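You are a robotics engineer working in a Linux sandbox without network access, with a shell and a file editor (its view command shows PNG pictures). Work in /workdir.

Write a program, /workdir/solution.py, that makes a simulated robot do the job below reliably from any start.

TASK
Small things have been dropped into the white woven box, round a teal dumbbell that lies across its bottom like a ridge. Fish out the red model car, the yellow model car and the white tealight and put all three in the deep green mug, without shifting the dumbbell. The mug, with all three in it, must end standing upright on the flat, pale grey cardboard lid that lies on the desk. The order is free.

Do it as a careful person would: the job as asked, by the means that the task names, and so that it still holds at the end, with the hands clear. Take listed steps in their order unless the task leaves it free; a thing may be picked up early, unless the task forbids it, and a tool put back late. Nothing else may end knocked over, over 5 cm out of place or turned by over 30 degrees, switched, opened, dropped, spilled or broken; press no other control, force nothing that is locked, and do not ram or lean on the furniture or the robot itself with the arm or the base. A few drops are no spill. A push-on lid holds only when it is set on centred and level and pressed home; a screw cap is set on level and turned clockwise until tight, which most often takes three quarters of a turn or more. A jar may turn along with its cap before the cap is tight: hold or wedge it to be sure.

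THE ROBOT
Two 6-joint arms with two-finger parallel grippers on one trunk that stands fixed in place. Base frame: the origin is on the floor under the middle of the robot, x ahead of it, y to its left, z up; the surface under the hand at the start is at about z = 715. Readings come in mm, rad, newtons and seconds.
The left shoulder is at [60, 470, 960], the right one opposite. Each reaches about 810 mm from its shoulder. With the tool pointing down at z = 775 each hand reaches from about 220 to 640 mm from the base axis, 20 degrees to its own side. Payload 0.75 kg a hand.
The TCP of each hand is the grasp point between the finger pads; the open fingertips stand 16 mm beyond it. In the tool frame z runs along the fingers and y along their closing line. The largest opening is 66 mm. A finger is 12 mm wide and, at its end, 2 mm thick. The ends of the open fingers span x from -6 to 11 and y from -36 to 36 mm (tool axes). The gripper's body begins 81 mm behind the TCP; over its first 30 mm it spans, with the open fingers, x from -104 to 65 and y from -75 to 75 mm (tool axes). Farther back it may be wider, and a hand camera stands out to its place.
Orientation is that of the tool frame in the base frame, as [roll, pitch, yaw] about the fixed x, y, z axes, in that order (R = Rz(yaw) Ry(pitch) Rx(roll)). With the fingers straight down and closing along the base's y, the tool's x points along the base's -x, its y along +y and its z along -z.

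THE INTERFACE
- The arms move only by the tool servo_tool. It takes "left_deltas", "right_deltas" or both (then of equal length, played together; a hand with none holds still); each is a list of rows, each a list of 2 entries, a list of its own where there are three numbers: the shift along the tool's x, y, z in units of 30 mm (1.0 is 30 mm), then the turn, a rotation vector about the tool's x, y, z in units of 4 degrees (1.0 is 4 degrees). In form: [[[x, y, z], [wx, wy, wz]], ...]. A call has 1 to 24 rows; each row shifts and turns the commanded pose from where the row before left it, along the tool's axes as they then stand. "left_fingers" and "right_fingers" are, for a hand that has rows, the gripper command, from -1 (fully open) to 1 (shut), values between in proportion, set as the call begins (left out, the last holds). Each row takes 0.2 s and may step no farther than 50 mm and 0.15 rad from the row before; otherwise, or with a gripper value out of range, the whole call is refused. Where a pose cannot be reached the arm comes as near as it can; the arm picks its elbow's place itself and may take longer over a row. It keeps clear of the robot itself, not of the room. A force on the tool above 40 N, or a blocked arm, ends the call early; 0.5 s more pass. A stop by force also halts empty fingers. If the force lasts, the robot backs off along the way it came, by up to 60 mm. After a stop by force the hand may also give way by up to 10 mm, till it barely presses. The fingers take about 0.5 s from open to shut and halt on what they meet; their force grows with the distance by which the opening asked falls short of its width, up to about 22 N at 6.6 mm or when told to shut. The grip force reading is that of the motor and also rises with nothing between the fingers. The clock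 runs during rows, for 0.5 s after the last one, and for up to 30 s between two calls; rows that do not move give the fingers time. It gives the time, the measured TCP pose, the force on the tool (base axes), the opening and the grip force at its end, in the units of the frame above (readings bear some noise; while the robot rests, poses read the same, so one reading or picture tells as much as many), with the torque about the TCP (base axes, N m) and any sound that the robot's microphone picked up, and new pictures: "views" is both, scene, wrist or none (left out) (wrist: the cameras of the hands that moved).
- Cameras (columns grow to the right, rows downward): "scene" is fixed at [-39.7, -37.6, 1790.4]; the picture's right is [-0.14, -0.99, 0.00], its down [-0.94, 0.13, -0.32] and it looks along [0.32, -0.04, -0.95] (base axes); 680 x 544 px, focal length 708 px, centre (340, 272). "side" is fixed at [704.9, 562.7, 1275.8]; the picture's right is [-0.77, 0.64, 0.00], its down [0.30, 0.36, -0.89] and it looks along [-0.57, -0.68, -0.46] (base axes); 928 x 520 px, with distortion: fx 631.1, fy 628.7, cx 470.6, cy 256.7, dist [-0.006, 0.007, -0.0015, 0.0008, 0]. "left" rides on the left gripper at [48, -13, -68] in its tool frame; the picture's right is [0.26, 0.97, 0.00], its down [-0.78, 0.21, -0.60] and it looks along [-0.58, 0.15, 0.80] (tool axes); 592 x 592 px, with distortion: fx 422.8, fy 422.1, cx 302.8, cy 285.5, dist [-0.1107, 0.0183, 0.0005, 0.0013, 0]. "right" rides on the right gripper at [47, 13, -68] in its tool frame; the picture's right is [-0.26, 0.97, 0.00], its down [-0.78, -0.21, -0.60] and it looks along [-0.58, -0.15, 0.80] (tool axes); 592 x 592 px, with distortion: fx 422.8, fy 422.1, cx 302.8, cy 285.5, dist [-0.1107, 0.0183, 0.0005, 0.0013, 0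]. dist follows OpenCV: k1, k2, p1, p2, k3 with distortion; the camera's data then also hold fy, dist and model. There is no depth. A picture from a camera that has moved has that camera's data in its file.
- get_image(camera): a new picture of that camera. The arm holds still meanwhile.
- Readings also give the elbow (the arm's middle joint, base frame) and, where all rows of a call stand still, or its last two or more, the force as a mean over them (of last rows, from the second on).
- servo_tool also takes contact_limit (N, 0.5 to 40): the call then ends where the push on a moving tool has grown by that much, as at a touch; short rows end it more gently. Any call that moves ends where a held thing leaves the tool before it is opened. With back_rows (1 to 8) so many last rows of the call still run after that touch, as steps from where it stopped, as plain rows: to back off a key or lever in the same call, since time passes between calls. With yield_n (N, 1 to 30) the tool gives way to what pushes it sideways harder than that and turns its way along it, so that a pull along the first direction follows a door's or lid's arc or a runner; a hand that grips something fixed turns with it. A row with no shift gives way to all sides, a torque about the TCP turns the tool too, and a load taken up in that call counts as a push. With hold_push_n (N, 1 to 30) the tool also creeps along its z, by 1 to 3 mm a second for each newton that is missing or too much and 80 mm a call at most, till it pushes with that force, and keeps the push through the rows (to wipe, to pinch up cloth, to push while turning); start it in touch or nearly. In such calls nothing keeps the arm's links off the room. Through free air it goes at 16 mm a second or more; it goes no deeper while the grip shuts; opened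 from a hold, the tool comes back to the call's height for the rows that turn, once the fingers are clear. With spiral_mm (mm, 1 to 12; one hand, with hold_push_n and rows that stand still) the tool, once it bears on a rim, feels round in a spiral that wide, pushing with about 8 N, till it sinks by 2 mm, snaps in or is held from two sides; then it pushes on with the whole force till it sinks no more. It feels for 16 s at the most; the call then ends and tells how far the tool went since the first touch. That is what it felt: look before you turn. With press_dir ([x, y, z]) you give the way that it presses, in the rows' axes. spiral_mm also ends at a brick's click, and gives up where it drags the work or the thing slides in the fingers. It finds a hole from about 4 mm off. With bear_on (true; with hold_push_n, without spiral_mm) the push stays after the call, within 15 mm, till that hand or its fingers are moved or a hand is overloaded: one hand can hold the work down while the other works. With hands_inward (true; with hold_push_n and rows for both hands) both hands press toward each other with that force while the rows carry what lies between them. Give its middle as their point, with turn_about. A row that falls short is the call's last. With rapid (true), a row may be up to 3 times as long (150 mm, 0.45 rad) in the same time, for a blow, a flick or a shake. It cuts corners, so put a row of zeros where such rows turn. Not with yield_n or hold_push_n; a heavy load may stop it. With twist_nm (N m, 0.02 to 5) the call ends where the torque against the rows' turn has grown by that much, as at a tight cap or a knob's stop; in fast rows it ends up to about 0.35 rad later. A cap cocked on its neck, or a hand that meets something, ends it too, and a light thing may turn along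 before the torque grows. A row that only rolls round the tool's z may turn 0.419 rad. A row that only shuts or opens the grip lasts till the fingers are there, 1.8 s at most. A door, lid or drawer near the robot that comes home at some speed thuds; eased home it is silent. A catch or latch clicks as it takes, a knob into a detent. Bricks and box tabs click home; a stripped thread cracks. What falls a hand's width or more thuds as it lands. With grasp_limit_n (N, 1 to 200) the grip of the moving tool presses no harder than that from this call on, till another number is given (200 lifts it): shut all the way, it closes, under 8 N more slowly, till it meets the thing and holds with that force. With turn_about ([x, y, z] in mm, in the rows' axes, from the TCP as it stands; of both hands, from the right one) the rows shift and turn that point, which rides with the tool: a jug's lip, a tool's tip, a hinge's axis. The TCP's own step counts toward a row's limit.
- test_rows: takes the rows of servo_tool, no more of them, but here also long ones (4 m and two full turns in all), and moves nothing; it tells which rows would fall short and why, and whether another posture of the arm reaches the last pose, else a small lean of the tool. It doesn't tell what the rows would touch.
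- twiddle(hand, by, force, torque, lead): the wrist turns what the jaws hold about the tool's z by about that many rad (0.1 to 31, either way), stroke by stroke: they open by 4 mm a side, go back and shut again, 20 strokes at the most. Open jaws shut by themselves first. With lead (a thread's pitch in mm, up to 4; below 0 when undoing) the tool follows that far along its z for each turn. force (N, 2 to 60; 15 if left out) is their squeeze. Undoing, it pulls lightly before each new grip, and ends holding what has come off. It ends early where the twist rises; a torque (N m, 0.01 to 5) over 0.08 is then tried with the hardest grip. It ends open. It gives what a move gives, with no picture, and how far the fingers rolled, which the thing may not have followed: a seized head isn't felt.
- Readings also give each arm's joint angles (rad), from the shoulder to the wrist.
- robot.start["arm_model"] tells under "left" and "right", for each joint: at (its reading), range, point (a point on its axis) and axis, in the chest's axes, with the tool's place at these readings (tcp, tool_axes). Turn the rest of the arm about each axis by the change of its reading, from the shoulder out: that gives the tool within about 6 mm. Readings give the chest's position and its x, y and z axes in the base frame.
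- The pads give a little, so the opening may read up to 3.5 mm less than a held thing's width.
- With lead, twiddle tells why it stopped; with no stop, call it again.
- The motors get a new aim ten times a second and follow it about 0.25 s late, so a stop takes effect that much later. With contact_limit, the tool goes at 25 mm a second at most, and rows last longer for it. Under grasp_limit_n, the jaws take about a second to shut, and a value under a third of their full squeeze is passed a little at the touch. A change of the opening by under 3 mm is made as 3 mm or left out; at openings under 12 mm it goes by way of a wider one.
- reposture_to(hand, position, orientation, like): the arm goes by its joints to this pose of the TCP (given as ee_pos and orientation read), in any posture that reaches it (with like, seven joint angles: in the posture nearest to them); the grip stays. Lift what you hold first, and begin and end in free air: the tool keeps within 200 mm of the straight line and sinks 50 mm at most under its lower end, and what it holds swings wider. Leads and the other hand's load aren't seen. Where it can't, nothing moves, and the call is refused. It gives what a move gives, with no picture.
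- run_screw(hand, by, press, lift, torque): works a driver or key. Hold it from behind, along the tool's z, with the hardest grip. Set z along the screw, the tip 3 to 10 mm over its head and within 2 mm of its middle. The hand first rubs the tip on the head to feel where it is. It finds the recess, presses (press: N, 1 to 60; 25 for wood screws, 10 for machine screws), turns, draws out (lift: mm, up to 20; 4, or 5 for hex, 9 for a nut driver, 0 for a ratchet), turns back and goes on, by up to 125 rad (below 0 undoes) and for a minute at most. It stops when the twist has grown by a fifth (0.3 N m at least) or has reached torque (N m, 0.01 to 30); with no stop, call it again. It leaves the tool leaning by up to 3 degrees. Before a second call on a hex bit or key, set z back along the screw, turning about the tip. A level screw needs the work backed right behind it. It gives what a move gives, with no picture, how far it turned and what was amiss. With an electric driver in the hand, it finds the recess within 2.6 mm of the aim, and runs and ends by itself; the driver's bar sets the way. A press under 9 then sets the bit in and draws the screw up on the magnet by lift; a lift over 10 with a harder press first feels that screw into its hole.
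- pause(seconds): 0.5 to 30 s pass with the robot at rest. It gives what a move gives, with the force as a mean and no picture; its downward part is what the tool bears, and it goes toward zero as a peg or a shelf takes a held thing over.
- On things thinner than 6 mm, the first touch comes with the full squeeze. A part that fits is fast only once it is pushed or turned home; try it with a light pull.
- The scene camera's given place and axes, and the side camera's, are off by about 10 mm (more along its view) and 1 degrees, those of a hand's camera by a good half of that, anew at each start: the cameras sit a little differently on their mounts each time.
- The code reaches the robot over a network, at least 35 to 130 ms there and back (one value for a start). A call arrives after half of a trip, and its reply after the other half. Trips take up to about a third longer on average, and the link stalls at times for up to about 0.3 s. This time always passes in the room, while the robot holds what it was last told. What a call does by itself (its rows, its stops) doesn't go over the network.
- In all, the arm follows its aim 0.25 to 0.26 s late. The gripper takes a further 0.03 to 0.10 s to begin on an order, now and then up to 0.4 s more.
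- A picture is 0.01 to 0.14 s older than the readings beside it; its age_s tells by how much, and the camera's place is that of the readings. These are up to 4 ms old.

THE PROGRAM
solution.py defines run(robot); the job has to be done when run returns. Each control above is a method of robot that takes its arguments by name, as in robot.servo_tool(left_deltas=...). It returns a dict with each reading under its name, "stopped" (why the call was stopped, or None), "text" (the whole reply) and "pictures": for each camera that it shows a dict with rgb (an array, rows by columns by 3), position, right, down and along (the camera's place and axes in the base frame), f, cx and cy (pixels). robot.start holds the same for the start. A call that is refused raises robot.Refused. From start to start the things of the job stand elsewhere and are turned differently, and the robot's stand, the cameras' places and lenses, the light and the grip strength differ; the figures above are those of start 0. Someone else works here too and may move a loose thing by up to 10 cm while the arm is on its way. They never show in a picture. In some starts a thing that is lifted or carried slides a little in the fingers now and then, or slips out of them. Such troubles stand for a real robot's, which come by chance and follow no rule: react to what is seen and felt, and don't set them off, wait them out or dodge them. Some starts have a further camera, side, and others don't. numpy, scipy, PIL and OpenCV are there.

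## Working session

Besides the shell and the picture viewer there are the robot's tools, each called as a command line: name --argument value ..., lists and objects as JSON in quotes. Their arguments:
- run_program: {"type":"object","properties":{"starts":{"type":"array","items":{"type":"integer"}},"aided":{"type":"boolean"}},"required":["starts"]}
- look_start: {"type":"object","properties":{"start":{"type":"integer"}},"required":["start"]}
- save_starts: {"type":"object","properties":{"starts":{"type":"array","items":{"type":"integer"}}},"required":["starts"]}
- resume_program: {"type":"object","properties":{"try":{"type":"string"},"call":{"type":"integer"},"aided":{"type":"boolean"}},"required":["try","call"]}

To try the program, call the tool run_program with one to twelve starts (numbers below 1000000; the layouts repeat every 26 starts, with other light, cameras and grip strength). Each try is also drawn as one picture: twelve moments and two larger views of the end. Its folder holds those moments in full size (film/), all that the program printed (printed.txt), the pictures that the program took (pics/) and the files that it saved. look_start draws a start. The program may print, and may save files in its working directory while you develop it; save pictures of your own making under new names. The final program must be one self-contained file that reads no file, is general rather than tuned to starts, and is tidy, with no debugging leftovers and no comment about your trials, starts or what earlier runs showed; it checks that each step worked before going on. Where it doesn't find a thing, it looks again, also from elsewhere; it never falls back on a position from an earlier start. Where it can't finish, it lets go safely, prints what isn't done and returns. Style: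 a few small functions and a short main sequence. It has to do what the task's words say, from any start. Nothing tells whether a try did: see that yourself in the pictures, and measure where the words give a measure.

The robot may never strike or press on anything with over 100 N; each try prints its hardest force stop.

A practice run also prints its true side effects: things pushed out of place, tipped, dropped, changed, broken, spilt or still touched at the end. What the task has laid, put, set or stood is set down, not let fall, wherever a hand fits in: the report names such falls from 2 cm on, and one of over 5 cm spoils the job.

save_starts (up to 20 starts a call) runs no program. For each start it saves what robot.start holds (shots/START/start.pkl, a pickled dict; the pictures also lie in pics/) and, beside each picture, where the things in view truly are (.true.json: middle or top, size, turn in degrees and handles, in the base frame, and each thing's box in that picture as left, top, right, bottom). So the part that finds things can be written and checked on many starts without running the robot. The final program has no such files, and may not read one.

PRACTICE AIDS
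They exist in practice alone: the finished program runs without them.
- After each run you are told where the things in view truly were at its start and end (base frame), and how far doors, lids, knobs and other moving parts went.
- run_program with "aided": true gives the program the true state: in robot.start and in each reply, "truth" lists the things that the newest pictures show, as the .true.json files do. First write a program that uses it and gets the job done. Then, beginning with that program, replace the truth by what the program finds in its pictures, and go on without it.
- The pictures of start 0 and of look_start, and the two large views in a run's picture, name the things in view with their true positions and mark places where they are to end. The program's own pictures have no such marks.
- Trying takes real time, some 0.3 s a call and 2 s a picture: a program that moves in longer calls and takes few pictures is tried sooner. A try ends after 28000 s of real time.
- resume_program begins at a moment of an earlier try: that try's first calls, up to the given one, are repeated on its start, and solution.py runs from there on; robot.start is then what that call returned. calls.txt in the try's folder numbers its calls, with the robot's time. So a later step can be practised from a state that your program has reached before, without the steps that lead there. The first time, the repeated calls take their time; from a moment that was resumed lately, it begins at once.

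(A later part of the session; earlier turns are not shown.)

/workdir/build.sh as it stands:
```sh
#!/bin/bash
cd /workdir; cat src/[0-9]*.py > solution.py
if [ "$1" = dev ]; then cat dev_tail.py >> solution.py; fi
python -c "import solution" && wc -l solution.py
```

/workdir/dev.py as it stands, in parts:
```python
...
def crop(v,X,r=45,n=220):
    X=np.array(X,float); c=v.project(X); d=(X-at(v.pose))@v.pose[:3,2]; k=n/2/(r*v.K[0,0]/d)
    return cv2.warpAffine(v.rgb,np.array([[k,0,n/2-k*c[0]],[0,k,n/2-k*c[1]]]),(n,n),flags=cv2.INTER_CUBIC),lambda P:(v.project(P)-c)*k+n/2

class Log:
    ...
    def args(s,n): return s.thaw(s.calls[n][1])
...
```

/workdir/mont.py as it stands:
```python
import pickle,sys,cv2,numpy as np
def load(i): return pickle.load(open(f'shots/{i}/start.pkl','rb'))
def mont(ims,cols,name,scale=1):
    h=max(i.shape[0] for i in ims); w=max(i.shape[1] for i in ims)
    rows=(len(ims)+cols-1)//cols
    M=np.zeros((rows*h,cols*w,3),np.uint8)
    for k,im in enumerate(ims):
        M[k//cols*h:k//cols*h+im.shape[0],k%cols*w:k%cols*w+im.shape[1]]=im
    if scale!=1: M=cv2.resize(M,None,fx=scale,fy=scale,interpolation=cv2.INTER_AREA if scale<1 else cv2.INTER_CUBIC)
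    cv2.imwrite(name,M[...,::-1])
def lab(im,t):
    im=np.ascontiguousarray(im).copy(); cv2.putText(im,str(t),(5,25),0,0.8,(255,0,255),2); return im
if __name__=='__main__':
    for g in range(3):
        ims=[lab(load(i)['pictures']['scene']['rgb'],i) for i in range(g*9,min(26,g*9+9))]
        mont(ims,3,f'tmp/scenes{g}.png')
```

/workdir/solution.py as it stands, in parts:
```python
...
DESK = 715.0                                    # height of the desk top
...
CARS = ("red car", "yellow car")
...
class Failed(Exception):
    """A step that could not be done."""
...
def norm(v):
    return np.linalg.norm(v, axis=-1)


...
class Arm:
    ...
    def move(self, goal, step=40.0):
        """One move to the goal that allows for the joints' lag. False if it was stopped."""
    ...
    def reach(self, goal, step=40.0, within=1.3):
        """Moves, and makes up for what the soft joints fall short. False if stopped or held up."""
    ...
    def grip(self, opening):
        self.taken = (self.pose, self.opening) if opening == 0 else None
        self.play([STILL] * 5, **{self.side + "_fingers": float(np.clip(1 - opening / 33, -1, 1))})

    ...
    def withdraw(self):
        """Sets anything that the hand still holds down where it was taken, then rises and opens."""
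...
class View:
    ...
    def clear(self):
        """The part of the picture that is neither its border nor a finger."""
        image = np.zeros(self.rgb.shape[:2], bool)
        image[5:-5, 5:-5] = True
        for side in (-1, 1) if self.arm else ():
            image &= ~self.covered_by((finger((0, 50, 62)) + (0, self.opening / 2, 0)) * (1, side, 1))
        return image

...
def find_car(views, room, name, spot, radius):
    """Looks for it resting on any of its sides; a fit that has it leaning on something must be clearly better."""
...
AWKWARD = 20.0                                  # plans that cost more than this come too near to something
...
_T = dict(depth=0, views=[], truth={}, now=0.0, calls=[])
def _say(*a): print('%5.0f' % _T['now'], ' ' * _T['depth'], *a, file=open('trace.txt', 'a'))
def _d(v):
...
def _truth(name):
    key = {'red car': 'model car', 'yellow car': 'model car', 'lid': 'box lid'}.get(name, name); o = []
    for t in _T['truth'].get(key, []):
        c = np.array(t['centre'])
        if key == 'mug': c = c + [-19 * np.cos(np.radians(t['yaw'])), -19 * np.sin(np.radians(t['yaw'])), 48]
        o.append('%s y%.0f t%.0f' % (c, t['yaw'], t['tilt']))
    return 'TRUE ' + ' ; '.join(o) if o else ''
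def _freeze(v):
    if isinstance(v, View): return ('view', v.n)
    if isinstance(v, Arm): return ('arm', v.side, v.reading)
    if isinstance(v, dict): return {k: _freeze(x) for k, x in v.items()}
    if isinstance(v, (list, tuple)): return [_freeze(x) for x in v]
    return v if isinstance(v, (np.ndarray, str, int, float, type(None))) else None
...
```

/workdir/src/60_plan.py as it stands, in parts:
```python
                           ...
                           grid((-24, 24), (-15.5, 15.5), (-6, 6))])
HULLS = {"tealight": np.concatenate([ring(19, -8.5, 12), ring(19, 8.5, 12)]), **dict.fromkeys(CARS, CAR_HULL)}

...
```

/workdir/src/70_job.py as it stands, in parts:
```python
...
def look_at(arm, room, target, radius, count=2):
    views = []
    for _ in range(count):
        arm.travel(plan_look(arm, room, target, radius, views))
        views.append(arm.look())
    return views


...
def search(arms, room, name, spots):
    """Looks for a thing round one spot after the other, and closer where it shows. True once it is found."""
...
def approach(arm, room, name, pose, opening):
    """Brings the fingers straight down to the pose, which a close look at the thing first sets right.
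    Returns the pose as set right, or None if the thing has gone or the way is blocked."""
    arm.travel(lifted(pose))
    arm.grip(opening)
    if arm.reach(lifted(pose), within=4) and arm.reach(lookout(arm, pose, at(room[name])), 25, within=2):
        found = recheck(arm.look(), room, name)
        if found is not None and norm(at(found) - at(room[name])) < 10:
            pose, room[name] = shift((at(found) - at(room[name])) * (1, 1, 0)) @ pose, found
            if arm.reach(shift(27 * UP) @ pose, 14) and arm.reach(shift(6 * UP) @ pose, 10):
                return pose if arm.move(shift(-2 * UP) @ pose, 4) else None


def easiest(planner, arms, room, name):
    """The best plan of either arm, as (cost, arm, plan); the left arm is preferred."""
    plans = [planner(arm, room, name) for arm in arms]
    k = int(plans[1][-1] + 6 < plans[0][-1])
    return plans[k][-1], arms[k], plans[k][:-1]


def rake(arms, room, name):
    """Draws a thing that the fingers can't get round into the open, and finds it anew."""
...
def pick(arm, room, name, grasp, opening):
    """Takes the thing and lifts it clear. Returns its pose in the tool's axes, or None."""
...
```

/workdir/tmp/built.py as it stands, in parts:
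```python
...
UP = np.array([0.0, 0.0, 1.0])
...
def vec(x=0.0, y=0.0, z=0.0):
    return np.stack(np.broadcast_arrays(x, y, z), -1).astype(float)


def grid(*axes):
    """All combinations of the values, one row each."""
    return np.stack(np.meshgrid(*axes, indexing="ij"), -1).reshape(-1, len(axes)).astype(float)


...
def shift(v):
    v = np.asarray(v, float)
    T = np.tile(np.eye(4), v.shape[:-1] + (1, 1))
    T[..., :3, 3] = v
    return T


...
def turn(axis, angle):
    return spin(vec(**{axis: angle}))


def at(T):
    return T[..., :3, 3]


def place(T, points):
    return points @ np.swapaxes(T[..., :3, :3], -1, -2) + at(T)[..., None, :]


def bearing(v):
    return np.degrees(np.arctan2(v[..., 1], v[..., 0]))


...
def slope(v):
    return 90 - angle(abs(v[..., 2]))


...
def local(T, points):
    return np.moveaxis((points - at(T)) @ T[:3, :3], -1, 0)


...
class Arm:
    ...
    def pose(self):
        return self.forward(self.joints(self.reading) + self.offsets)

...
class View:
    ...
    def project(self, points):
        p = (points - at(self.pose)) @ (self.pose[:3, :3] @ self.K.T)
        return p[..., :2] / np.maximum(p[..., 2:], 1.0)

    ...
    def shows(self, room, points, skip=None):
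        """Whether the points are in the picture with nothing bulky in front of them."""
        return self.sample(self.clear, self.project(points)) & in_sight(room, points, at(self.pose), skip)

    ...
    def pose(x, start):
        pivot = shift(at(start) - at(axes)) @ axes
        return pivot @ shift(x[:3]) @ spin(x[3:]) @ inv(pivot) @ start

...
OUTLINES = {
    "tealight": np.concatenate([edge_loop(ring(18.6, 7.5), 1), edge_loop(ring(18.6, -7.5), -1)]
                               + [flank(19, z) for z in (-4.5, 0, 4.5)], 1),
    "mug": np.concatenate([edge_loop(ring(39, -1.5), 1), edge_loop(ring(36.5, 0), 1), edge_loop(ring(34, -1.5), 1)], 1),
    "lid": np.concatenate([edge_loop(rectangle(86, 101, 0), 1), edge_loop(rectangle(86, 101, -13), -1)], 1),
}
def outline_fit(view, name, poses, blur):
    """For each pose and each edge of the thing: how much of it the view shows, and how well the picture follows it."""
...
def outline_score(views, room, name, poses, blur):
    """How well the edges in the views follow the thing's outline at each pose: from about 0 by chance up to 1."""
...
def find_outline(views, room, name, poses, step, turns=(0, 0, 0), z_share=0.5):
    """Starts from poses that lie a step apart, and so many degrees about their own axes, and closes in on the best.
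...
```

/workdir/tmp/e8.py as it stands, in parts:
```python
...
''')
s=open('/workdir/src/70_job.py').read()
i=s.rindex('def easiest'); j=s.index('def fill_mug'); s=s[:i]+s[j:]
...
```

```bash
cd /workdir && ./build.sh; for s in 20041 20042 20043; do echo == $s; grep "PLACE\|PICK\|AWK\|LOST\|find_tealight\|find_outline\|plan_grasp\|< pick\|recheck\|STOP\|> rake\|Trace\|Error" runs/045_start$s/trace.txt | awk '/find_outline/{sc=sc" "$NF; next} {print $0, sc; sc=""}' | sed -e 's/  */ /g' -e 's/\. / /g' -e 's/\.\]/]/g' -e 's/\[ /[/g' -e 's/(v[^>]*->/->/' -e 's/tealight//g' -e 's/ sx[0-9]*//g' -e 's/plan_grasp.* \([0-9.]*\)) .*/cost \1/' | cut -c1-130 | tail -n +2; done
```

```text
1407 solution.py
== 20041
 82 cost 8.65
 82 cost 8.96
 113 recheck#8 v23  -> <[413.4 73.8 729.1] y0 t0> 0s TRUE [420 70 731] y-90 t0 0.48)
 124 < pick -> <[2.4 0 12.7] y89 l-10,14> 0s TRUE [417 70 900] y-90 t1 
 124 PLACE roof [340.1 83.4 757.6] 0.6326750437792175 
 148 find_#9 -> <[343.3 84.2 752.3] y-0 t3> 15s TRUE [350 81 757] y172 t0 0.31) 0.69)
 148 PLACED roof <[343.3 84.2 752.3] y-0 t3> TRUE [350 81 757] y172 t0 
 148 cost 1.83
 148 cost 2.31
 171 recheck#12 v28  -> <[343.2 84.2 752.6] y-0 t3> 0s TRUE [350 81 757] y172 t0 0.65)
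 181 < pick -> <[0.7 0 10.3] y89 l-11,-13> 0s TRUE [349 86 905] y172 t2 
 181 PLACE headside [311.7 190.2 800 ] 0.7510360468928049 
 204 find_#13 -> <[311.7 246.6 729.8] y0 t0> 1s TRUE [321 243 731] y-170 t180 0.54)
 204 PLACED headside <[311.7 246.6 729.8] y0 t0> TRUE [321 243 731] y-170 t180 
 204 cost 35.27
 204 cost 27.83
 204 > rake (L R)  
 222 recheck#18 v33  -> None 0s TRUE [321 243 731] y-170 t180 0.00)
 238 find_#19 -> <[312.2 246 729.9] y0 t0> 1s TRUE [321 243 731] y-170 t180 0.63)
 238 cost 28.47
 238 cost 27.75
 238 > rake (L R)  
 250 recheck#25 v38  -> None 0s TRUE [321 243 731] y-170 t180 0.00)
 265 find_#26 -> <[311.6 246.2 729.9] y0 t0> 1s TRUE [321 243 731] y-170 t180 0.58)
 265 cost 31.05
 265 cost 29.67
 265 > rake (L R)  
 283 recheck#32 v43  -> None 0s TRUE [321 243 731] y-170 t180 0.00)
 298 find_#33 -> <[311.8 245.9 730.5] y0 t0> 1s TRUE [321 243 731] y-170 t180 0.58)
 298 AWKWARD 31.04712013725758 
== 20042
 84 cost 8.37
 84 cost 7.57
 126 recheck#8 v23  -> <[417.9 121.3 730.8] y0 t0> 0s TRUE [420 120 731] y-90 t0 0.51)
 138 < pick -> <[4.7 0 11.3] y123 l-16,15> 0s TRUE [419 121 906] y-90 t1 
 138 PLACE carside2 [353.1 113.9 755.5] 1.2227928877376681 
 174 find_#9 -> <[393.1 90.7 738.5] y137 t92> 13s TRUE [395 90 742] y-42 t90 0.19) 0.53)
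 174 PLACED carside2 <[393.1 90.7 738.5] y137 t92> TRUE [395 90 742] y-42 t90 
 174 cost 9.22
 174 cost 8.71
 196 recheck#12 v28  -> <[391.6 93.9 739.5] y137 t92> 0s TRUE [395 90 742] y-42 t90 0.54)
 208 < pick -> <[3.6 0 11.4] y-0 t97> 0s TRUE [396 97 899] y-23 t99 
 208 PLACE roof [342.6 112.9 755.5] 3.607448376572732 
 239 find_#13 -> <[387.6 81.1 737.1] y171 t45> 13s TRUE [389 80 743] y-16 t132 0.36) 0.65)
 239 PLACED roof <[387.6 81.1 737.1] y171 t45> TRUE [389 80 743] y-16 t132 
 239 cost 7.31
 239 cost 7.44
 261 recheck#16 v33  -> <[387.3 83.4 738.2] y171 t45> 0s TRUE [389 80 743] y-16 t132 0.55)
 275 < pick -> <[4.2 0 10 ] y108 l-9,-25> 0s TRUE [386 87 903] y-17 t132 
 275 PLACE headside [318.7 237 800 ] 0.7932647234239181 
 309 find_#17 -> <[315 261 738.5] y1 t95> 12s TRUE [317 259 742] y-180 t90 0.11) 0.43)
 309 PLACED headside <[315 261 738.5] y1 t95> TRUE [317 259 742] y-180 t90 
 309 cost 5.53
 309 cost 5.82
 329 recheck#20 v38  -> <[314.7 261.4 739.7] y1 t95> 0s TRUE [317 259 742] y-180 t90 0.53)
 339 < pick -> <[3.2 0 7.7] y87 t89> 0s TRUE [319 259 909] y179 t89 
 339 PLACE head [450.7 202.6 805 ] 2.6551719418456616 
 366 find_#21 -> <[442.6 197.5 790.9] y0 t2> 11s TRUE [444 196 797] y128 t180 0.10) 0.59)
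 366 PLACED head <[442.6 197.5 790.9] y0 t2> TRUE [444 196 797] y128 t180 
 366 cost 1.86
 366 cost 1.64
 384 recheck#24 v43  -> <[442.3 196.8 791.9] y0 t2> 0s TRUE [444 196 797] y128 t180 0.60)
 396 < pick -> <[3.5 0 8.6] y0 l1,-1> 0s TRUE [441 201 908] y129 t174 
 396 PLACE wall [398.7 319 775 ] 0.28794449596187754 
 425 find_#25 -> None 12s TRUE [425 301 742] y69 t90 0.10) 0.34)
 450 find_#26 -> <[388.4 224.2 741 ] y-1 t67> 13s TRUE [425 301 742] y69 t90 0.13) 0.44)
 476 find_#27 -> None 4s TRUE [425 301 742] y69 t90 0.12) 0.21)
 476 PLACED wall None TRUE [425 301 742] y69 t90 
 476 LOST 
== 20043
 83 cost 7.54
 83 cost 7.40
 113 recheck#8 v23  -> <[404.8 17.4 731.6] y0 t0> 0s TRUE [420 20 731] y-90 t0 0.48)
 122 < pick -> <[1.6 0 12 ] y89 l-13,17> 0s TRUE [420 21 901] y-90 t1 
 122 PLACE roof [331.2 8.4 761 ] 1.2567670729963996 
 156 find_#9 -> <[331.3 -23 732 ] y0 t0> 1s TRUE [347 -21 731] y119 t0 0.52)
 156 PLACED roof <[331.3 -23 732 ] y0 t0> TRUE [347 -21 731] y119 t0 
 156 cost 12.67
 156 cost 12.65
 165 recheck#12 v28  -> <[331.3 -22 730.9] y0 t0> 0s TRUE [347 -21 731] y119 t0 0.58)
 175 < pick -> <[6.9 0 15.9] y-90 l23,5> 0s TRUE [347 -18 894] y119 t1 
 175 PLACE headside [306.6 135.6 800 ] 0.7823460076046621 
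 198 find_#13 -> <[270.1 37.9 739.4] y92 t92> 13s TRUE [312 220 742] y178 t90 0.14) 0.39)
 226 find_#14 -> None 4s TRUE [312 220 742] y178 t90 0.12) 0.30)
 243 find_#15 -> <[298.5 218.5 743.3] y2 t95> 12s TRUE [312 220 742] y178 t90 0.12) 0.48)
 271 find_#16 -> <[299.2 220.1 741.5] y-1 t95> 3s TRUE [312 220 742] y178 t90 0.12) 0.58)
 271 PLACED headside <[299.2 220.1 741.5] y-1 t95> TRUE [312 220 742] y178 t90 
 271 cost 17.29
 271 cost 17.50
 287 recheck#19 v45  -> <[300.9 219.1 742.6] y-1 t95> 0s TRUE [312 220 742] y178 t90 0.53)
 297 < pick -> <[0.9 0 12.4] y-79 t103> 0s TRUE [312 222 896] y-174 t91 
 297 PLACE carside2 [339.7 27.5 761 ] 2.9225270054571912 
 317 find_#20 -> <[360.8 35.7 741 ] y61 t90> 16s TRUE [376 37 742] y61 t90 0.08) 0.47)
 317 PLACED carside2 <[360.8 35.7 741 ] y61 t90> TRUE [376 37 742] y61 t90 
 317 cost 7.83
 317 cost 7.38
 351 recheck#23 v50  -> <[361.1 35.9 742 ] y61 t90> 0s TRUE [376 37 742] y61 t90 0.61)
 364 < pick -> <[0.3 0 14.6] y-0 t92> 0s TRUE [377 33 896] y60 t91 
 364 PLACE carend [325.8 43.9 761 ] 3.8864780805658663 
 397 find_#24 -> None 14s TRUE [435 49 731] y-101 t180 0.30) 0.29)
 426 find_#25 -> None 14s TRUE [435 49 731] y-101 t180 0.29) 0.32)
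 426 PLACED carend None TRUE [435 49 731] y-101 t180 
 426 LOST 
```

```bash
cd /workdir && python - <<'EOF'
from dev import *
ims=[]
L=Log(45,20041)
for n in (18,25):
    v,room,_=L.args(n); im=v.rgb.copy(); im[~v.clear]//=2
    cv2.circle(im,tuple(v.project(at(room['tealight'])).astype(int).tolist()),8,(255,0,0),2); ims.append(cv2.resize(im,(440,440)))
    print(v.pose[:3,3], built.local(room['box'],at(v.pose)))
top=np.hstack(ims+[np.zeros((440,880,3),np.uint8)])
rows=[]
for s,ns,X in ((20042,(25,26),(423,302,739)),(20043,(24,25),(420,48,731))):
    L=Log(45,s); r=[]
    for n in ns:
        a=L.args(n)
        for v in a[0]:
            c,_=crop(v,X,50); r.append(c); print(v.shows(a[1],np.array([X])+8*UP),end='')
    rows.append(np.hstack(r)); print()
cv2.imwrite('tmp/o.png',np.vstack([top]+rows)[...,::-1])
EOF
grep "plan_rake" runs/045_start20041/trace.txt | cut -c1-150
```

```text
[333.9 260.3 893.2] [-37.6 106.1 178.2]
[334.2 257.7 893.9] [-37.3 103.6 178.9]
[ True][ True][ True][ True][ True][ True][ True][ True]
[ True][ True][ True][ True][ True][ True][ True][ True]
  204    plan_rake#16 L  tealight -> (<[316.5 244.9 753.7] y-85 l26,-26> [  0. -15.   0.] 2.44) 1s 
  204    plan_rake#17 R  tealight -> (<[314.6 242.6 753.6] y-124 l27,-17> [  0. -15.   0.] 1847.85) 1s 
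  238    plan_rake#23 L  tealight -> (<[316.7 244.3 754. ] y-84 l25,-25> [  0. -15.   0.] 2.39) 1s 
  238    plan_rake#24 R  tealight -> (<[315.7 242.7 753.8] y-124 l27,-17> [  0. -15.   0.] 1847.93) 1s 
  265    plan_rake#30 L  tealight -> (<[316.7 244.7 753.9] y-84 l26,-25> [  0. -15.   0.] 2.43) 1s 
  265    plan_rake#31 R  tealight -> (<[314.5 241.7 753.8] y-124 l27,-16> [  0. -15.   0.] 1847.78) 1s 
```

View /workdir/tmp/o.png

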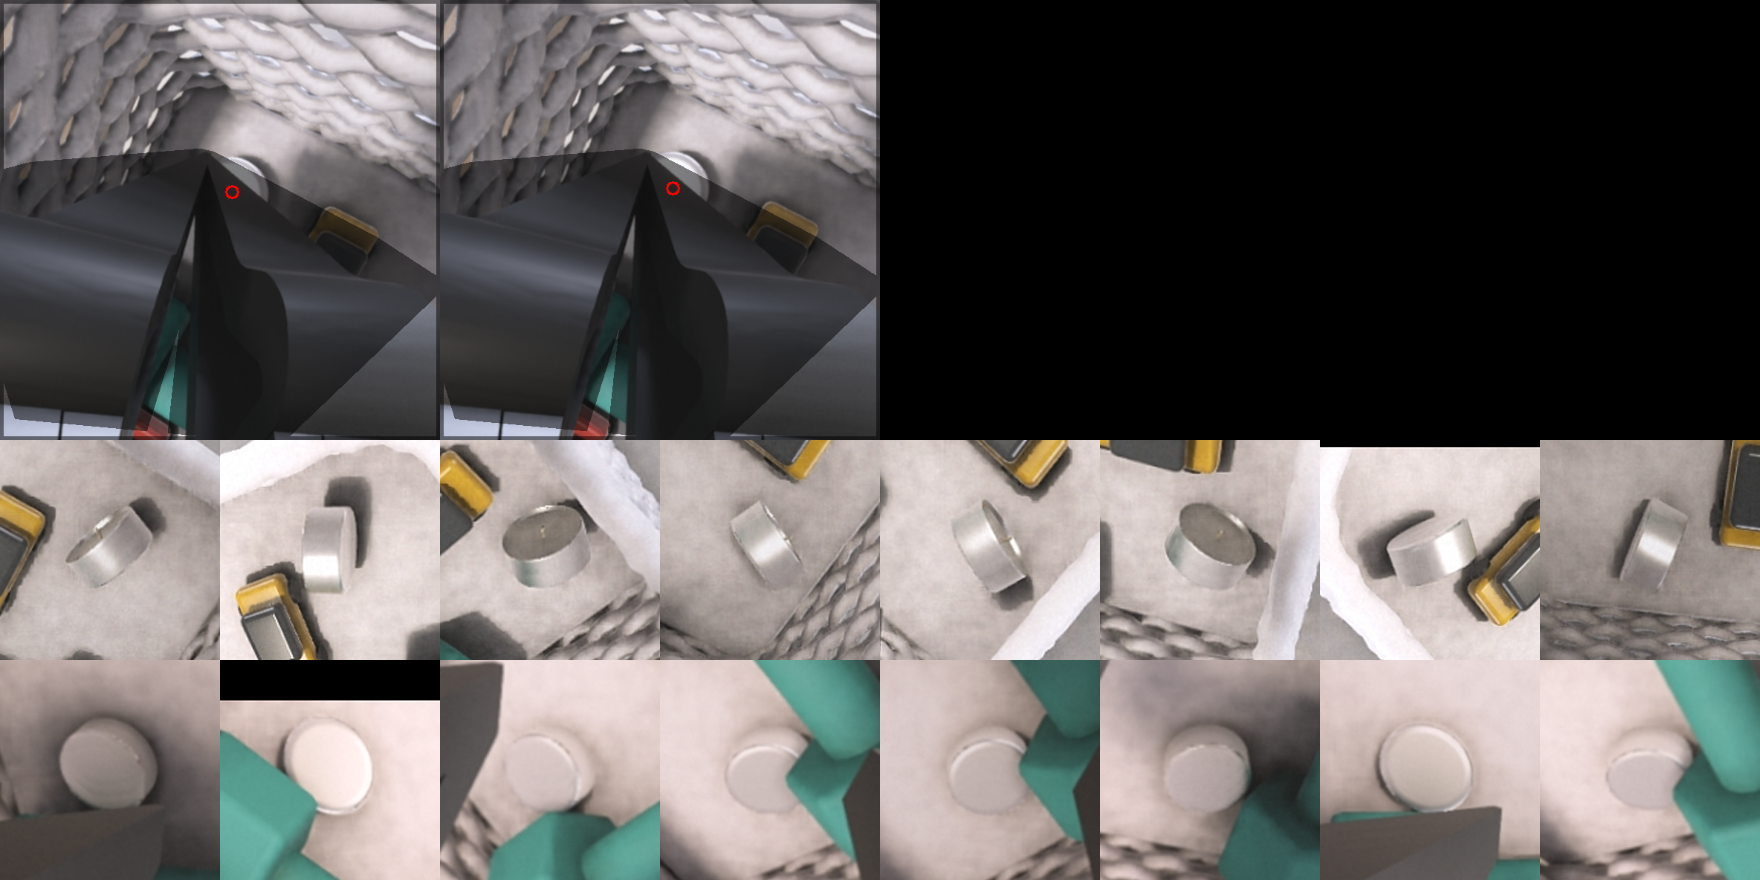

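```bash
cd /workdir && python - <<'EOF'
from dev import *
L=Log(45,20042); ims=[]
for n in (25,26):
    V,room,name,spot,rad=L.args(n)
    P=shift(vec(423,302,739)+grid(*[np.arange(-6,7,3)]*3))[:,None]@turn('z',np.arange(0,180,10))@turn('x',90)
    p,s=find_outline(V,room,name,P.reshape(-1,4,4),3,(10,10,0),1); print(at(p),bearing(p[:3,2]),slope(p[:3,2]),s,[round(outline_score([v],room,name,p[None],0.3)[0],2) for v in V], outline_score(V,room,name,p[None],1.2))
    r=[]
    for v in V:
        c,pr=crop(v,at(p),35,400); w,f=outline_fit(v,name,p[None],0.3)
        for q,a,b in zip(pr(place(p,OUTLINES[name][0])),w[0],f[0]):
            if a>0: cv2.circle(c,tuple(q.astype(int).tolist()),3,(int(255*np.clip(1-b*1.3,0,1)),int(255*np.clip(b*1.3,0,1)),255*int(b<-0.1)),-1)
        r.append(c)
    ims.append(np.hstack(r))
cv2.imwrite('tmp/o.png',np.vstack(ims)[...,::-1])
EOF
```

```text
[422.2 301.7 736.6] -20.73966236430129 0.36465468145323143 0.3973663636826388 [np.float64(0.34), np.float64(0.46), np.float64(0.41), np.float64(0.37)] [0.3]
[422.7 301.1 737.5] -20.000000000000004 1.314534375000008 0.4545749731996333 [np.float64(0.44), np.float64(0.48), np.float64(0.48), np.float64(0.4)] [0.3]
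```

View /workdir/tmp/o.png

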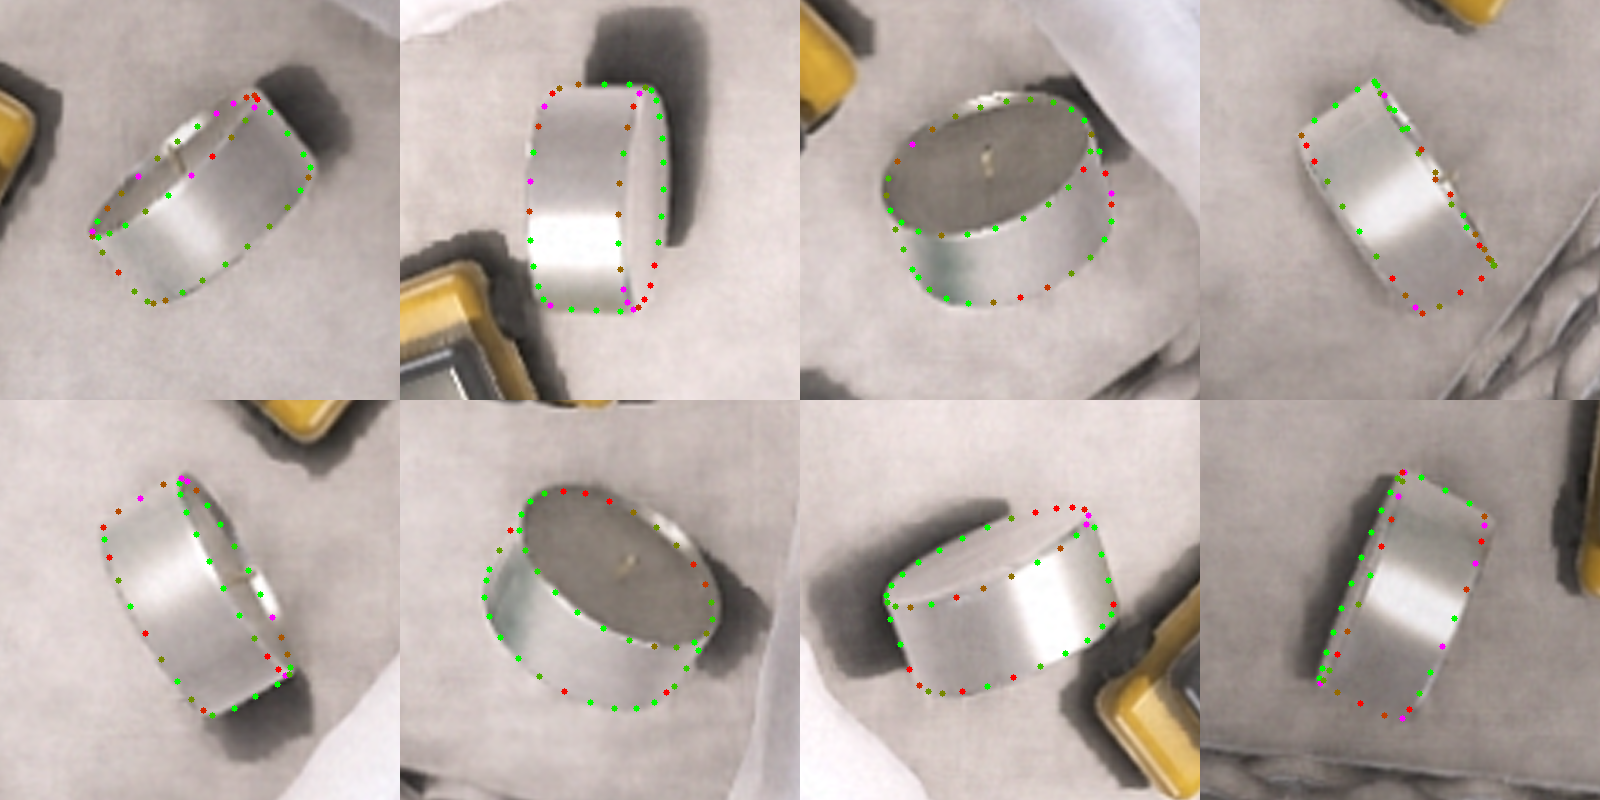

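```bash
cd /workdir && python - <<'EOF'
p='src/70_job.py'; s=open(p).read()
def rep(a,b):
    global s
    assert s.count(a)==1,a
    s=s.replace(a,b)
rep('''        if found is not None and norm(at(found) - at(room[name])) < 10:
            pose, room[name] = shift((at(found) - at(room[name])) * (1, 1, 0)) @ pose, found
            if arm.reach(shift(27 * UP) @ pose, 14) and arm.reach(shift(6 * UP) @ pose, 10):
                return pose if arm.move(shift(-2 * UP) @ pose, 4) else None
''','''        if found is not None and norm(at(found) - at(room[name])) < 10:
            pose, room[name] = shift((at(found) - at(room[name])) * (1, 1, 0)) @ pose, found
        elif opening > 0:                       # shut fingers may just be hiding it
            return None
        if arm.reach(shift(27 * UP) @ pose, 14) and arm.reach(shift(6 * UP) @ pose, 10):
            return pose if arm.move(shift(-2 * UP) @ pose, 4) else None
''')
open(p,'w').write(s)
EOF
cat > tmp/dropping.py <<'EOF'


# ---- let things fall in the box again and again, then find and take them
def fill_mug(arms, room, todo):
    arm = arms[0]
    rng = np.random.default_rng(int(abs(arm.robot.start['left_ee_pos'][0]) * 10))
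    B = room['box']; off = at(room['dumbbell']) - _T['last']['dumbbell'][0] - (0, 0, 4)
    def refind(name, spot):
        room.pop(name, None)
        halves = list(place(B, grid((0,), (-80, 80), (20,))))
        if name != 'tealight':
            views = search(arms, room, name, [spot] + halves)
            for other in CARS:
                if views and other != name and other in room:
                    pose = find_car(views, room, other, at(room[other]), 100); room[other] = room[other] if pose is None else pose
            _say('FOUND', name, _d(room.get(name)), _truth(name)); return
        for spot in [spot] + halves:
            views = look_at(arm, room, spot, 50, 4)
            true = next((v.truth['tealight'][0] for v in views[::-1] if 'tealight' in v.truth), None)
            if true is None: continue
            c = np.array(true['centre']) + off
            _T['calls'].append(('tea_case', _freeze([views, room, name, spot, c, true['tilt']])))
            if norm((c - spot)[:2]) > 60:
                views = look_at(arm, room, c, 35, 4)
                _T['calls'].append(('tea_case', _freeze([views, room, name, c, c, true['tilt']])))
            P = shift(c + grid(*[np.arange(-6, 7, 3)] * 3))[:, None] @ turn('z', np.arange(0, 360, 15 if 10 < true['tilt'] < 170 else 360)) @ turn('x', true['tilt'])
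            room[name], score = find_outline(views, room, name, P.reshape(-1, 4, 4), 3, (10, 10, 0), 1)
            _say('FOUND', name, _d(room[name]), 'TRUE', c - off, true['tilt'], 'score %.2f' % score)
            for other in CARS:
                if other in room:
                    pose = find_car(views, room, other, at(room[other]), 100); room[other] = room[other] if pose is None else pose
            return
    global relocate
    relocate = lambda arms, room, name, spot=None: refind(name, at(room[name]) if spot is None else spot)
    for name in DROPS:
        tried = []
        for k in range(7):
            if name not in room: _say('LOST', name); break
            cost, a, plan = easiest(partial(plan_grasp, tried=tried), arms, room, name)
            if cost < AWKWARD and len(tried) < 3:
                tried.append(plan[0]); held = pick(a, room, name, *plan)
                if held is not None:
                    _say('PICKED', name, 'cost %.0f' % cost, 'tries', k + 1, a.side, 'w', a.opening)
                    x, y, _ = local(B, at(room[name]))
                    goal = place(B, vec(np.clip(x + rng.normal(0, 15), -60, 60), np.clip(y + rng.normal(0, 45), -90, 90), 0)[None])[0]
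                    T = a.pose; a.reach(shift((goal - at(T)) * (1, 1, 0)) @ T, within=4); a.grip(60); a.withdraw()
                    refind(name, vec(*goal[:2], DESK + 20)); break
                _say('PICK FAILED', name, 'cost %.0f' % cost); a.withdraw(); relocate(arms, room, name)
            else:
                _say('RAKE', name, 'cost %.0f' % cost); rake(arms, room, name); tried.clear()
        else: _say('GAVE UP', name)
    raise Failed('enough')
DROPS = ['tealight', 'tealight', 'red car', 'tealight', 'yellow car', 'tealight', 'red car', 'tealight', 'yellow car', 'tealight', 'red car', 'tealight', 'yellow car']
EOF
./build.sh dev && cat tmp/dropping.py >> solution.py && python -c "import solution"
```

```text
1526 solution.py
```

run_program --starts '[20044,20045,20046,20047]' --aided true

```text
start 20044: the program ran to its end; ended at 944 s after 531 calls; force stops 0; side effects: none; picture: runs/046_start20044/film.png
truly, at the start (base frame, mm): model car middle [330.0, 230.0, 738.0], turned -90.0 degrees; mug middle [323.0, -59.0, 762.0], turned 6.0 degrees; model car middle [290.0, 70.0, 738.0], turned -90.0 degrees; tealight middle [370.0, 70.0, 731.0], turned -90.0 degrees; box lid middle [323.0, -398.0, 721.0], turned 90.0 degrees; dumbbell middle [330.0, 150.0, 756.0], turned 0.0 degrees; woven box middle [330.0, 150.0, 782.0], turned -90.0 degrees; model car rear wheels middle [290.0, 89.0, 729.0], turned to -0.0 degrees (shut 0.0, open 360.0); model car front wheels middle [290.0, 51.0, 729.0], turned to -0.0 degrees (shut 0.0, open 360.0); model car front wheels middle [330.0, 211.0, 729.0], turned to -0.0 degrees (shut 0.0, open 360.0); model car rear wheels middle [330.0, 249.0, 729.0], turned to -0.0 degrees (shut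 0.0, open 360.0); timer dial middle [524.0, -16.0, 759.0], turned to 0.0 degrees (shut 0.0, open 270.0); massage ball middle [560.0, 140.0, 752.0], turned -90.0 degrees; massage ball middle [560.0, 220.0, 752.0], turned -90.0 degrees; ball tray middle [560.0, 180.0, 730.0], turned -90.0 degrees; stretch timer middle [520.0, -50.0, 733.0], turned -90.0 degrees
truly, at the end (base frame, mm): model car middle [314.0, 175.0, 738.0], turned -84.0 degrees; mug middle [323.0, -59.0, 762.0], turned 6.0 degrees; model car middle [282.0, 69.0, 738.0], turned -87.0 degrees; tealight middle [326.0, 119.0, 742.0], turned -156.0 degrees; box lid middle [323.0, -398.0, 721.0], turned 90.0 degrees; dumbbell middle [330.0, 150.0, 756.0], turned 0.0 degrees; left pedal middle [620.0, -638.0, 896.0], turned to -0.0 degrees (shut 0.0, open 360.0); dumbbell middle [580.0, 450.0, 741.0], turned -6.0 degrees; model car rear wheels middle [312.0, 194.0, 729.0], turned to -181.3 degrees (shut 0.0, open 360.0); woven box middle [330.0, 150.0, 782.0], turned -90.0 degrees; dumbbell middle [590.0, 350.0, 741.0], turned 5.0 degrees; model car front wheels middle [316.0, 157.0, 729.0], turned to 771.8 degrees (shut 0.0, open 360.0); face cloth middle [611.0, -371.0, 718.0], its own corners [[456.0, -213.0, 718.0], [453.0, -515.0, 718.0], [757.0, -523.0, 718.0], [759.0, -221.0, 718.0]], 100% lying open; massage ball middle [560.0, 220.0, 752.0], turned -90.0 degrees
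truly, parts that move: model car rear wheels turns from 0 (shut) to 360 (open) degrees: -0 at the start, -0 to 0.8 on the way, 0.8 at the end; model car front wheels turns from 0 (shut) to 360 (open) degrees: -0 at the start, -0 to 0.8 on the way, 0.8 at the end; model car front wheels turns from 0 (shut) to 360 (open) degrees: -0 at the start, -0 to 0.8 on the way, 0.8 at the end; model car rear wheels turns from 0 (shut) to 360 (open) degrees: -0 at the start, -0 to 0.8 on the way, 0.8 at the end; timer dial turns from 0 (shut) to 270 (open) degrees: 0 at the start, 0 to 0 on the way, 0 at the end; model car rear wheels turns from 0 (shut) to 360 (open) degrees: -0 at the start, -181.3 to 5.9 on the way, -181.3 at the end; start key slides from 0 (shut) to 2 (open) mm: -0 at the start, -0 to -0 on the way, -0 at the end; model car front wheels turns from 0 (shut) to 360 (open) degrees: -0 at the start, -0 to 771.8 on the way, 771.8 at the end
Stopped: enough.
Not done: the tealight isn't well inside the mug.
Not done: the red car isn't well inside the mug.
Not done: the yellow car isn't well inside the mug.
Not done: the mug isn't on the lid.

start 20045: the program ran to its end; ended at 767 s after 463 calls; force stops 0; side effects: none; picture: runs/046_start20045/film.png
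truly, at the start (base frame, mm): model car middle [380.0, 180.0, 738.0], turned -90.0 degrees; mug middle [364.0, -153.0, 762.0], turned -106.0 degrees; model car middle [340.0, 20.0, 738.0], turned -90.0 degrees; tealight middle [420.0, 20.0, 731.0], turned -90.0 degrees; box lid middle [373.0, -405.0, 721.0], turned -15.0 degrees; dumbbell middle [380.0, 100.0, 756.0], turned 0.0 degrees; woven box middle [380.0, 100.0, 782.0], turned -90.0 degrees; model car rear wheels middle [340.0, 39.0, 729.0], turned to -0.0 degrees (shut 0.0, open 360.0); model car front wheels middle [340.0, 1.0, 729.0], turned to -0.0 degrees (shut 0.0, open 360.0); model car front wheels middle [380.0, 161.0, 729.0], turned to -0.0 degrees (shut 0.0, open 360.0); model car rear wheels middle [380.0, 199.0, 729.0], turned to -0.0 degrees (shut 0.0, open 360.0); massage ball middle [610.0, 90.0, 752.0], turned -90.0 degrees; timer dial middle [574.0, -66.0, 759.0], turned to 0.0 degrees (shut 0.0, open 270.0); start key middle [557.0, -145.0, 751.0], slid to -0.0 (shut 0.0, open 2.0); massage ball middle [610.0, 170.0, 752.0], turned -90.0 degrees; ball tray middle [610.0, 130.0, 730.0], turned -90.0 degrees
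truly, at the end (base frame, mm): model car middle [429.0, 222.0, 738.0], turned -177.0 degrees; mug middle [364.0, -153.0, 762.0], turned -106.0 degrees; model car middle [287.0, 12.0, 739.0], turned -109.0 degrees; tealight middle [420.0, 17.0, 742.0], turned -15.0 degrees; box lid middle [373.0, -405.0, 721.0], turned -15.0 degrees; dumbbell middle [381.0, 99.0, 756.0], turned 0.0 degrees; model car front wheels middle [410.0, 221.0, 729.0], turned to -285.7 degrees (shut 0.0, open 360.0); model car rear wheels middle [447.0, 223.0, 729.0], turned to -638.1 degrees (shut 0.0, open 360.0); dumbbell middle [630.0, 400.0, 741.0], turned -6.0 degrees; woven box middle [382.0, 99.0, 782.0], turned -90.0 degrees; left pedal middle [670.0, -688.0, 896.0], turned to -0.0 degrees (shut 0.0, open 360.0)
truly, parts that move: model car rear wheels turns from 0 (shut) to 360 (open) degrees: -0 at the start, -6 to -0 on the way, -6 at the end; model car front wheels turns from 0 (shut) to 360 (open) degrees: -0 at the start, -5.8 to -0 on the way, -5.8 at the end; model car front wheels turns from 0 (shut) to 360 (open) degrees: -0 at the start, -5.9 to -0 on the way, -5.9 at the end; model car rear wheels turns from 0 (shut) to 360 (open) degrees: -0 at the start, -5.9 to -0 on the way, -5.9 at the end; timer dial turns from 0 (shut) to 270 (open) degrees: 0 at the start, 0 to 0 on the way, 0 at the end; start key slides from 0 (shut) to 2 (open) mm: -0 at the start, -0 to -0 on the way, -0 at the end; model car rear wheels turns from 0 (shut) to 360 (open) degrees: -0 at the start, -638.1 to -0 on the way, -638.1 at the end; model car front wheels turns from 0 (shut) to 360 (open) degrees: -0 at the start, -285.7 to 15.5 on the way, -285.7 at the end
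Stopped: enough.
Not done: the tealight isn't well inside the mug.
Not done: the red car isn't well inside the mug.
Not done: the yellow car isn't well inside the mug.
Not done: the mug isn't on the lid.

start 20046: the program ran to its end; ended at 1214 s after 679 calls; force stops 0; side effects: none; picture: runs/046_start20046/film.png
truly, at the start (base frame, mm): model car middle [330.0, 230.0, 738.0], turned -90.0 degrees; mug middle [268.0, -151.0, 762.0], turned -110.0 degrees; model car middle [290.0, 70.0, 738.0], turned -90.0 degrees; tealight middle [370.0, 70.0, 731.0], turned -90.0 degrees; box lid middle [302.0, -384.0, 721.0], turned -11.0 degrees; dumbbell middle [330.0, 150.0, 756.0], turned 0.0 degrees; woven box middle [330.0, 150.0, 782.0], turned -90.0 degrees; model car rear wheels middle [290.0, 89.0, 729.0], turned to -0.0 degrees (shut 0.0, open 360.0); model car front wheels middle [290.0, 51.0, 729.0], turned to -0.0 degrees (shut 0.0, open 360.0); model car front wheels middle [330.0, 211.0, 729.0], turned to -0.0 degrees (shut 0.0, open 360.0); model car rear wheels middle [330.0, 249.0, 729.0], turned to -0.0 degrees (shut 0.0, open 360.0); timer dial middle [525.0, -15.0, 759.0], turned to 0.0 degrees (shut 0.0, open 270.0); massage ball middle [560.0, 140.0, 752.0], turned -90.0 degrees; massage ball middle [560.0, 220.0, 752.0], turned -90.0 degrees; ball tray middle [560.0, 180.0, 730.0], turned -90.0 degrees; stretch timer middle [520.0, -50.0, 733.0], turned -90.0 degrees
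truly, at the end (base frame, mm): model car middle [338.0, 233.0, 738.0], turned -94.0 degrees; mug middle [268.0, -151.0, 762.0], turned -110.0 degrees; model car middle [386.0, 59.0, 734.0], turned -43.0 degrees; tealight middle [419.0, 29.0, 759.0], turned 73.0 degrees; box lid middle [302.0, -384.0, 721.0], turned -11.0 degrees; dumbbell middle [325.0, 151.0, 756.0], turned -1.0 degrees; model car rear wheels middle [340.0, 252.0, 729.0], turned to -106.7 degrees (shut 0.0, open 360.0); left pedal middle [620.0, -638.0, 896.0], turned to -0.0 degrees (shut 0.0, open 360.0); model car front wheels middle [337.0, 214.0, 729.0], turned to 21.2 degrees (shut 0.0, open 360.0); dumbbell middle [580.0, 450.0, 741.0], turned -6.0 degrees; woven box middle [325.0, 150.0, 782.0], turned -91.0 degrees; dumbbell middle [590.0, 350.0, 741.0], turned 5.0 degrees; face cloth middle [611.0, -371.0, 718.0], its own corners [[456.0, -213.0, 718.0], [453.0, -515.0, 718.0], [757.0, -523.0, 718.0], [759.0, -221.0, 718.0]], 100% lying open; massage ball middle [560.0, 220.0, 752.0], turned -90.0 degrees
truly, parts that move: model car rear wheels turns from 0 (shut) to 360 (open) degrees: -0 at the start, -0 to -0 on the way, -0 at the end; model car front wheels turns from 0 (shut) to 360 (open) degrees: -0 at the start, -0 to -0 on the way, -0 at the end; model car front wheels turns from 0 (shut) to 360 (open) degrees: -0 at the start, -0 to -0 on the way, -0 at the end; model car rear wheels turns from 0 (shut) to 360 (open) degrees: -0 at the start, -0 to -0 on the way, -0 at the end; timer dial turns from 0 (shut) to 270 (open) degrees: 0 at the start, 0 to 0 on the way, 0 at the end; model car rear wheels turns from 0 (shut) to 360 (open) degrees: -0 at the start, -106.7 to 6 on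 the way, -106.7 at the end; model car front wheels turns from 0 (shut) to 360 (open) degrees: -0 at the start, -0 to 21.2 on the way, 21.2 at the end; start key slides from 0 (shut) to 2 (open) mm: -0 at the start, -0 to -0 on the way, -0 at the end
Stopped: enough.
Not done: the tealight isn't well inside the mug.
Not done: the red car isn't well inside the mug.
Not done: the yellow car isn't well inside the mug.
Not done: the mug isn't on the lid.

start 20047: the program ran to its end; ended at 1780 s after 902 calls; force stops 0; side effects: none; picture: runs/046_start20047/film.png
truly, at the start (base frame, mm): model car middle [330.0, 230.0, 738.0], turned -90.0 degrees; mug middle [300.0, -102.0, 762.0], turned 122.0 degrees; model car middle [290.0, 70.0, 738.0], turned -90.0 degrees; tealight middle [370.0, 70.0, 731.0], turned -90.0 degrees; box lid middle [274.0, -300.0, 721.0], turned 174.0 degrees; dumbbell middle [330.0, 150.0, 756.0], turned 0.0 degrees; woven box middle [330.0, 150.0, 782.0], turned -90.0 degrees; start key middle [507.0, -95.0, 751.0], slid to -0.0 (shut 0.0, open 2.0); model car rear wheels middle [290.0, 89.0, 729.0], turned to -0.0 degrees (shut 0.0, open 360.0); model car front wheels middle [290.0, 51.0, 729.0], turned to -0.0 degrees (shut 0.0, open 360.0); model car front wheels middle [330.0, 211.0, 729.0], turned to -0.0 degrees (shut 0.0, open 360.0); timer dial middle [524.0, -16.0, 759.0], turned to 0.0 degrees (shut 0.0, open 270.0); stretch timer middle [520.0, -50.0, 733.0], turned -90.0 degrees; model car rear wheels middle [330.0, 249.0, 729.0], turned to -0.0 degrees (shut 0.0, open 360.0); massage ball middle [560.0, 140.0, 752.0], turned -90.0 degrees; hourglass middle [635.0, -155.0, 777.0], turned -90.0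 degrees
truly, at the end (base frame, mm): model car middle [263.0, 60.0, 738.0], turned 85.0 degrees; mug middle [300.0, -102.0, 762.0], turned 122.0 degrees; model car middle [338.0, 80.0, 738.0], turned -54.0 degrees; tealight middle [317.0, 48.0, 731.0], turned -112.0 degrees; box lid middle [274.0, -300.0, 721.0], turned 174.0 degrees; dumbbell middle [331.0, 149.0, 756.0], turned 0.0 degrees; left pedal middle [620.0, -638.0, 896.0], turned to -0.0 degrees (shut 0.0, open 360.0); dumbbell middle [580.0, 450.0, 741.0], turned -6.0 degrees; woven box middle [331.0, 149.0, 782.0], turned -90.0 degrees; dumbbell middle [590.0, 350.0, 741.0], turned 5.0 degrees; face cloth middle [611.0, -371.0, 718.0], its own corners [[456.0, -213.0, 718.0], [453.0, -515.0, 718.0], [757.0, -523.0, 718.0], [759.0, -221.0, 718.0]], 100% lying open; massage ball middle [560.0, 220.0, 752.0], turned -90.0 degrees
truly, parts that move: start key slides from 0 (shut) to 2 (open) mm: -0 at the start, -0 to -0 on the way, -0 at the end; model car rear wheels turns from 0 (shut) to 360 (open) degrees: -0 at the start, -0.2 to -0 on the way, -0.2 at the end; model car front wheels turns from 0 (shut) to 360 (open) degrees: -0 at the start, -0.2 to -0 on the way, -0.2 at the end; model car front wheels turns from 0 (shut) to 360 (open) degrees: -0 at the start, -0.2 to -0 on the way, -0.2 at the end; timer dial turns from 0 (shut) to 270 (open) degrees: 0 at the start, 0 to 0 on the way, 0 at the end; model car rear wheels turns from 0 (shut) to 360 (open) degrees: -0 at the start, -0.2 to -0 on the way, -0.2 at the end; model car rear wheels turns from 0 (shut) to 360 (open) degrees: -0 at the start, -16.8 to -0 on the way, -16.8 at the end; model car front wheels turns from 0 (shut) to 360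 (open) degrees: -0 at the start, -0 to -0 on the way, -0 at the end
Stopped: enough.
Not done: the tealight isn't well inside the mug.
Not done: the red car isn't well inside the mug.
Not done: the yellow car isn't well inside the mug.
Not done: the mug isn't on the lid.
```

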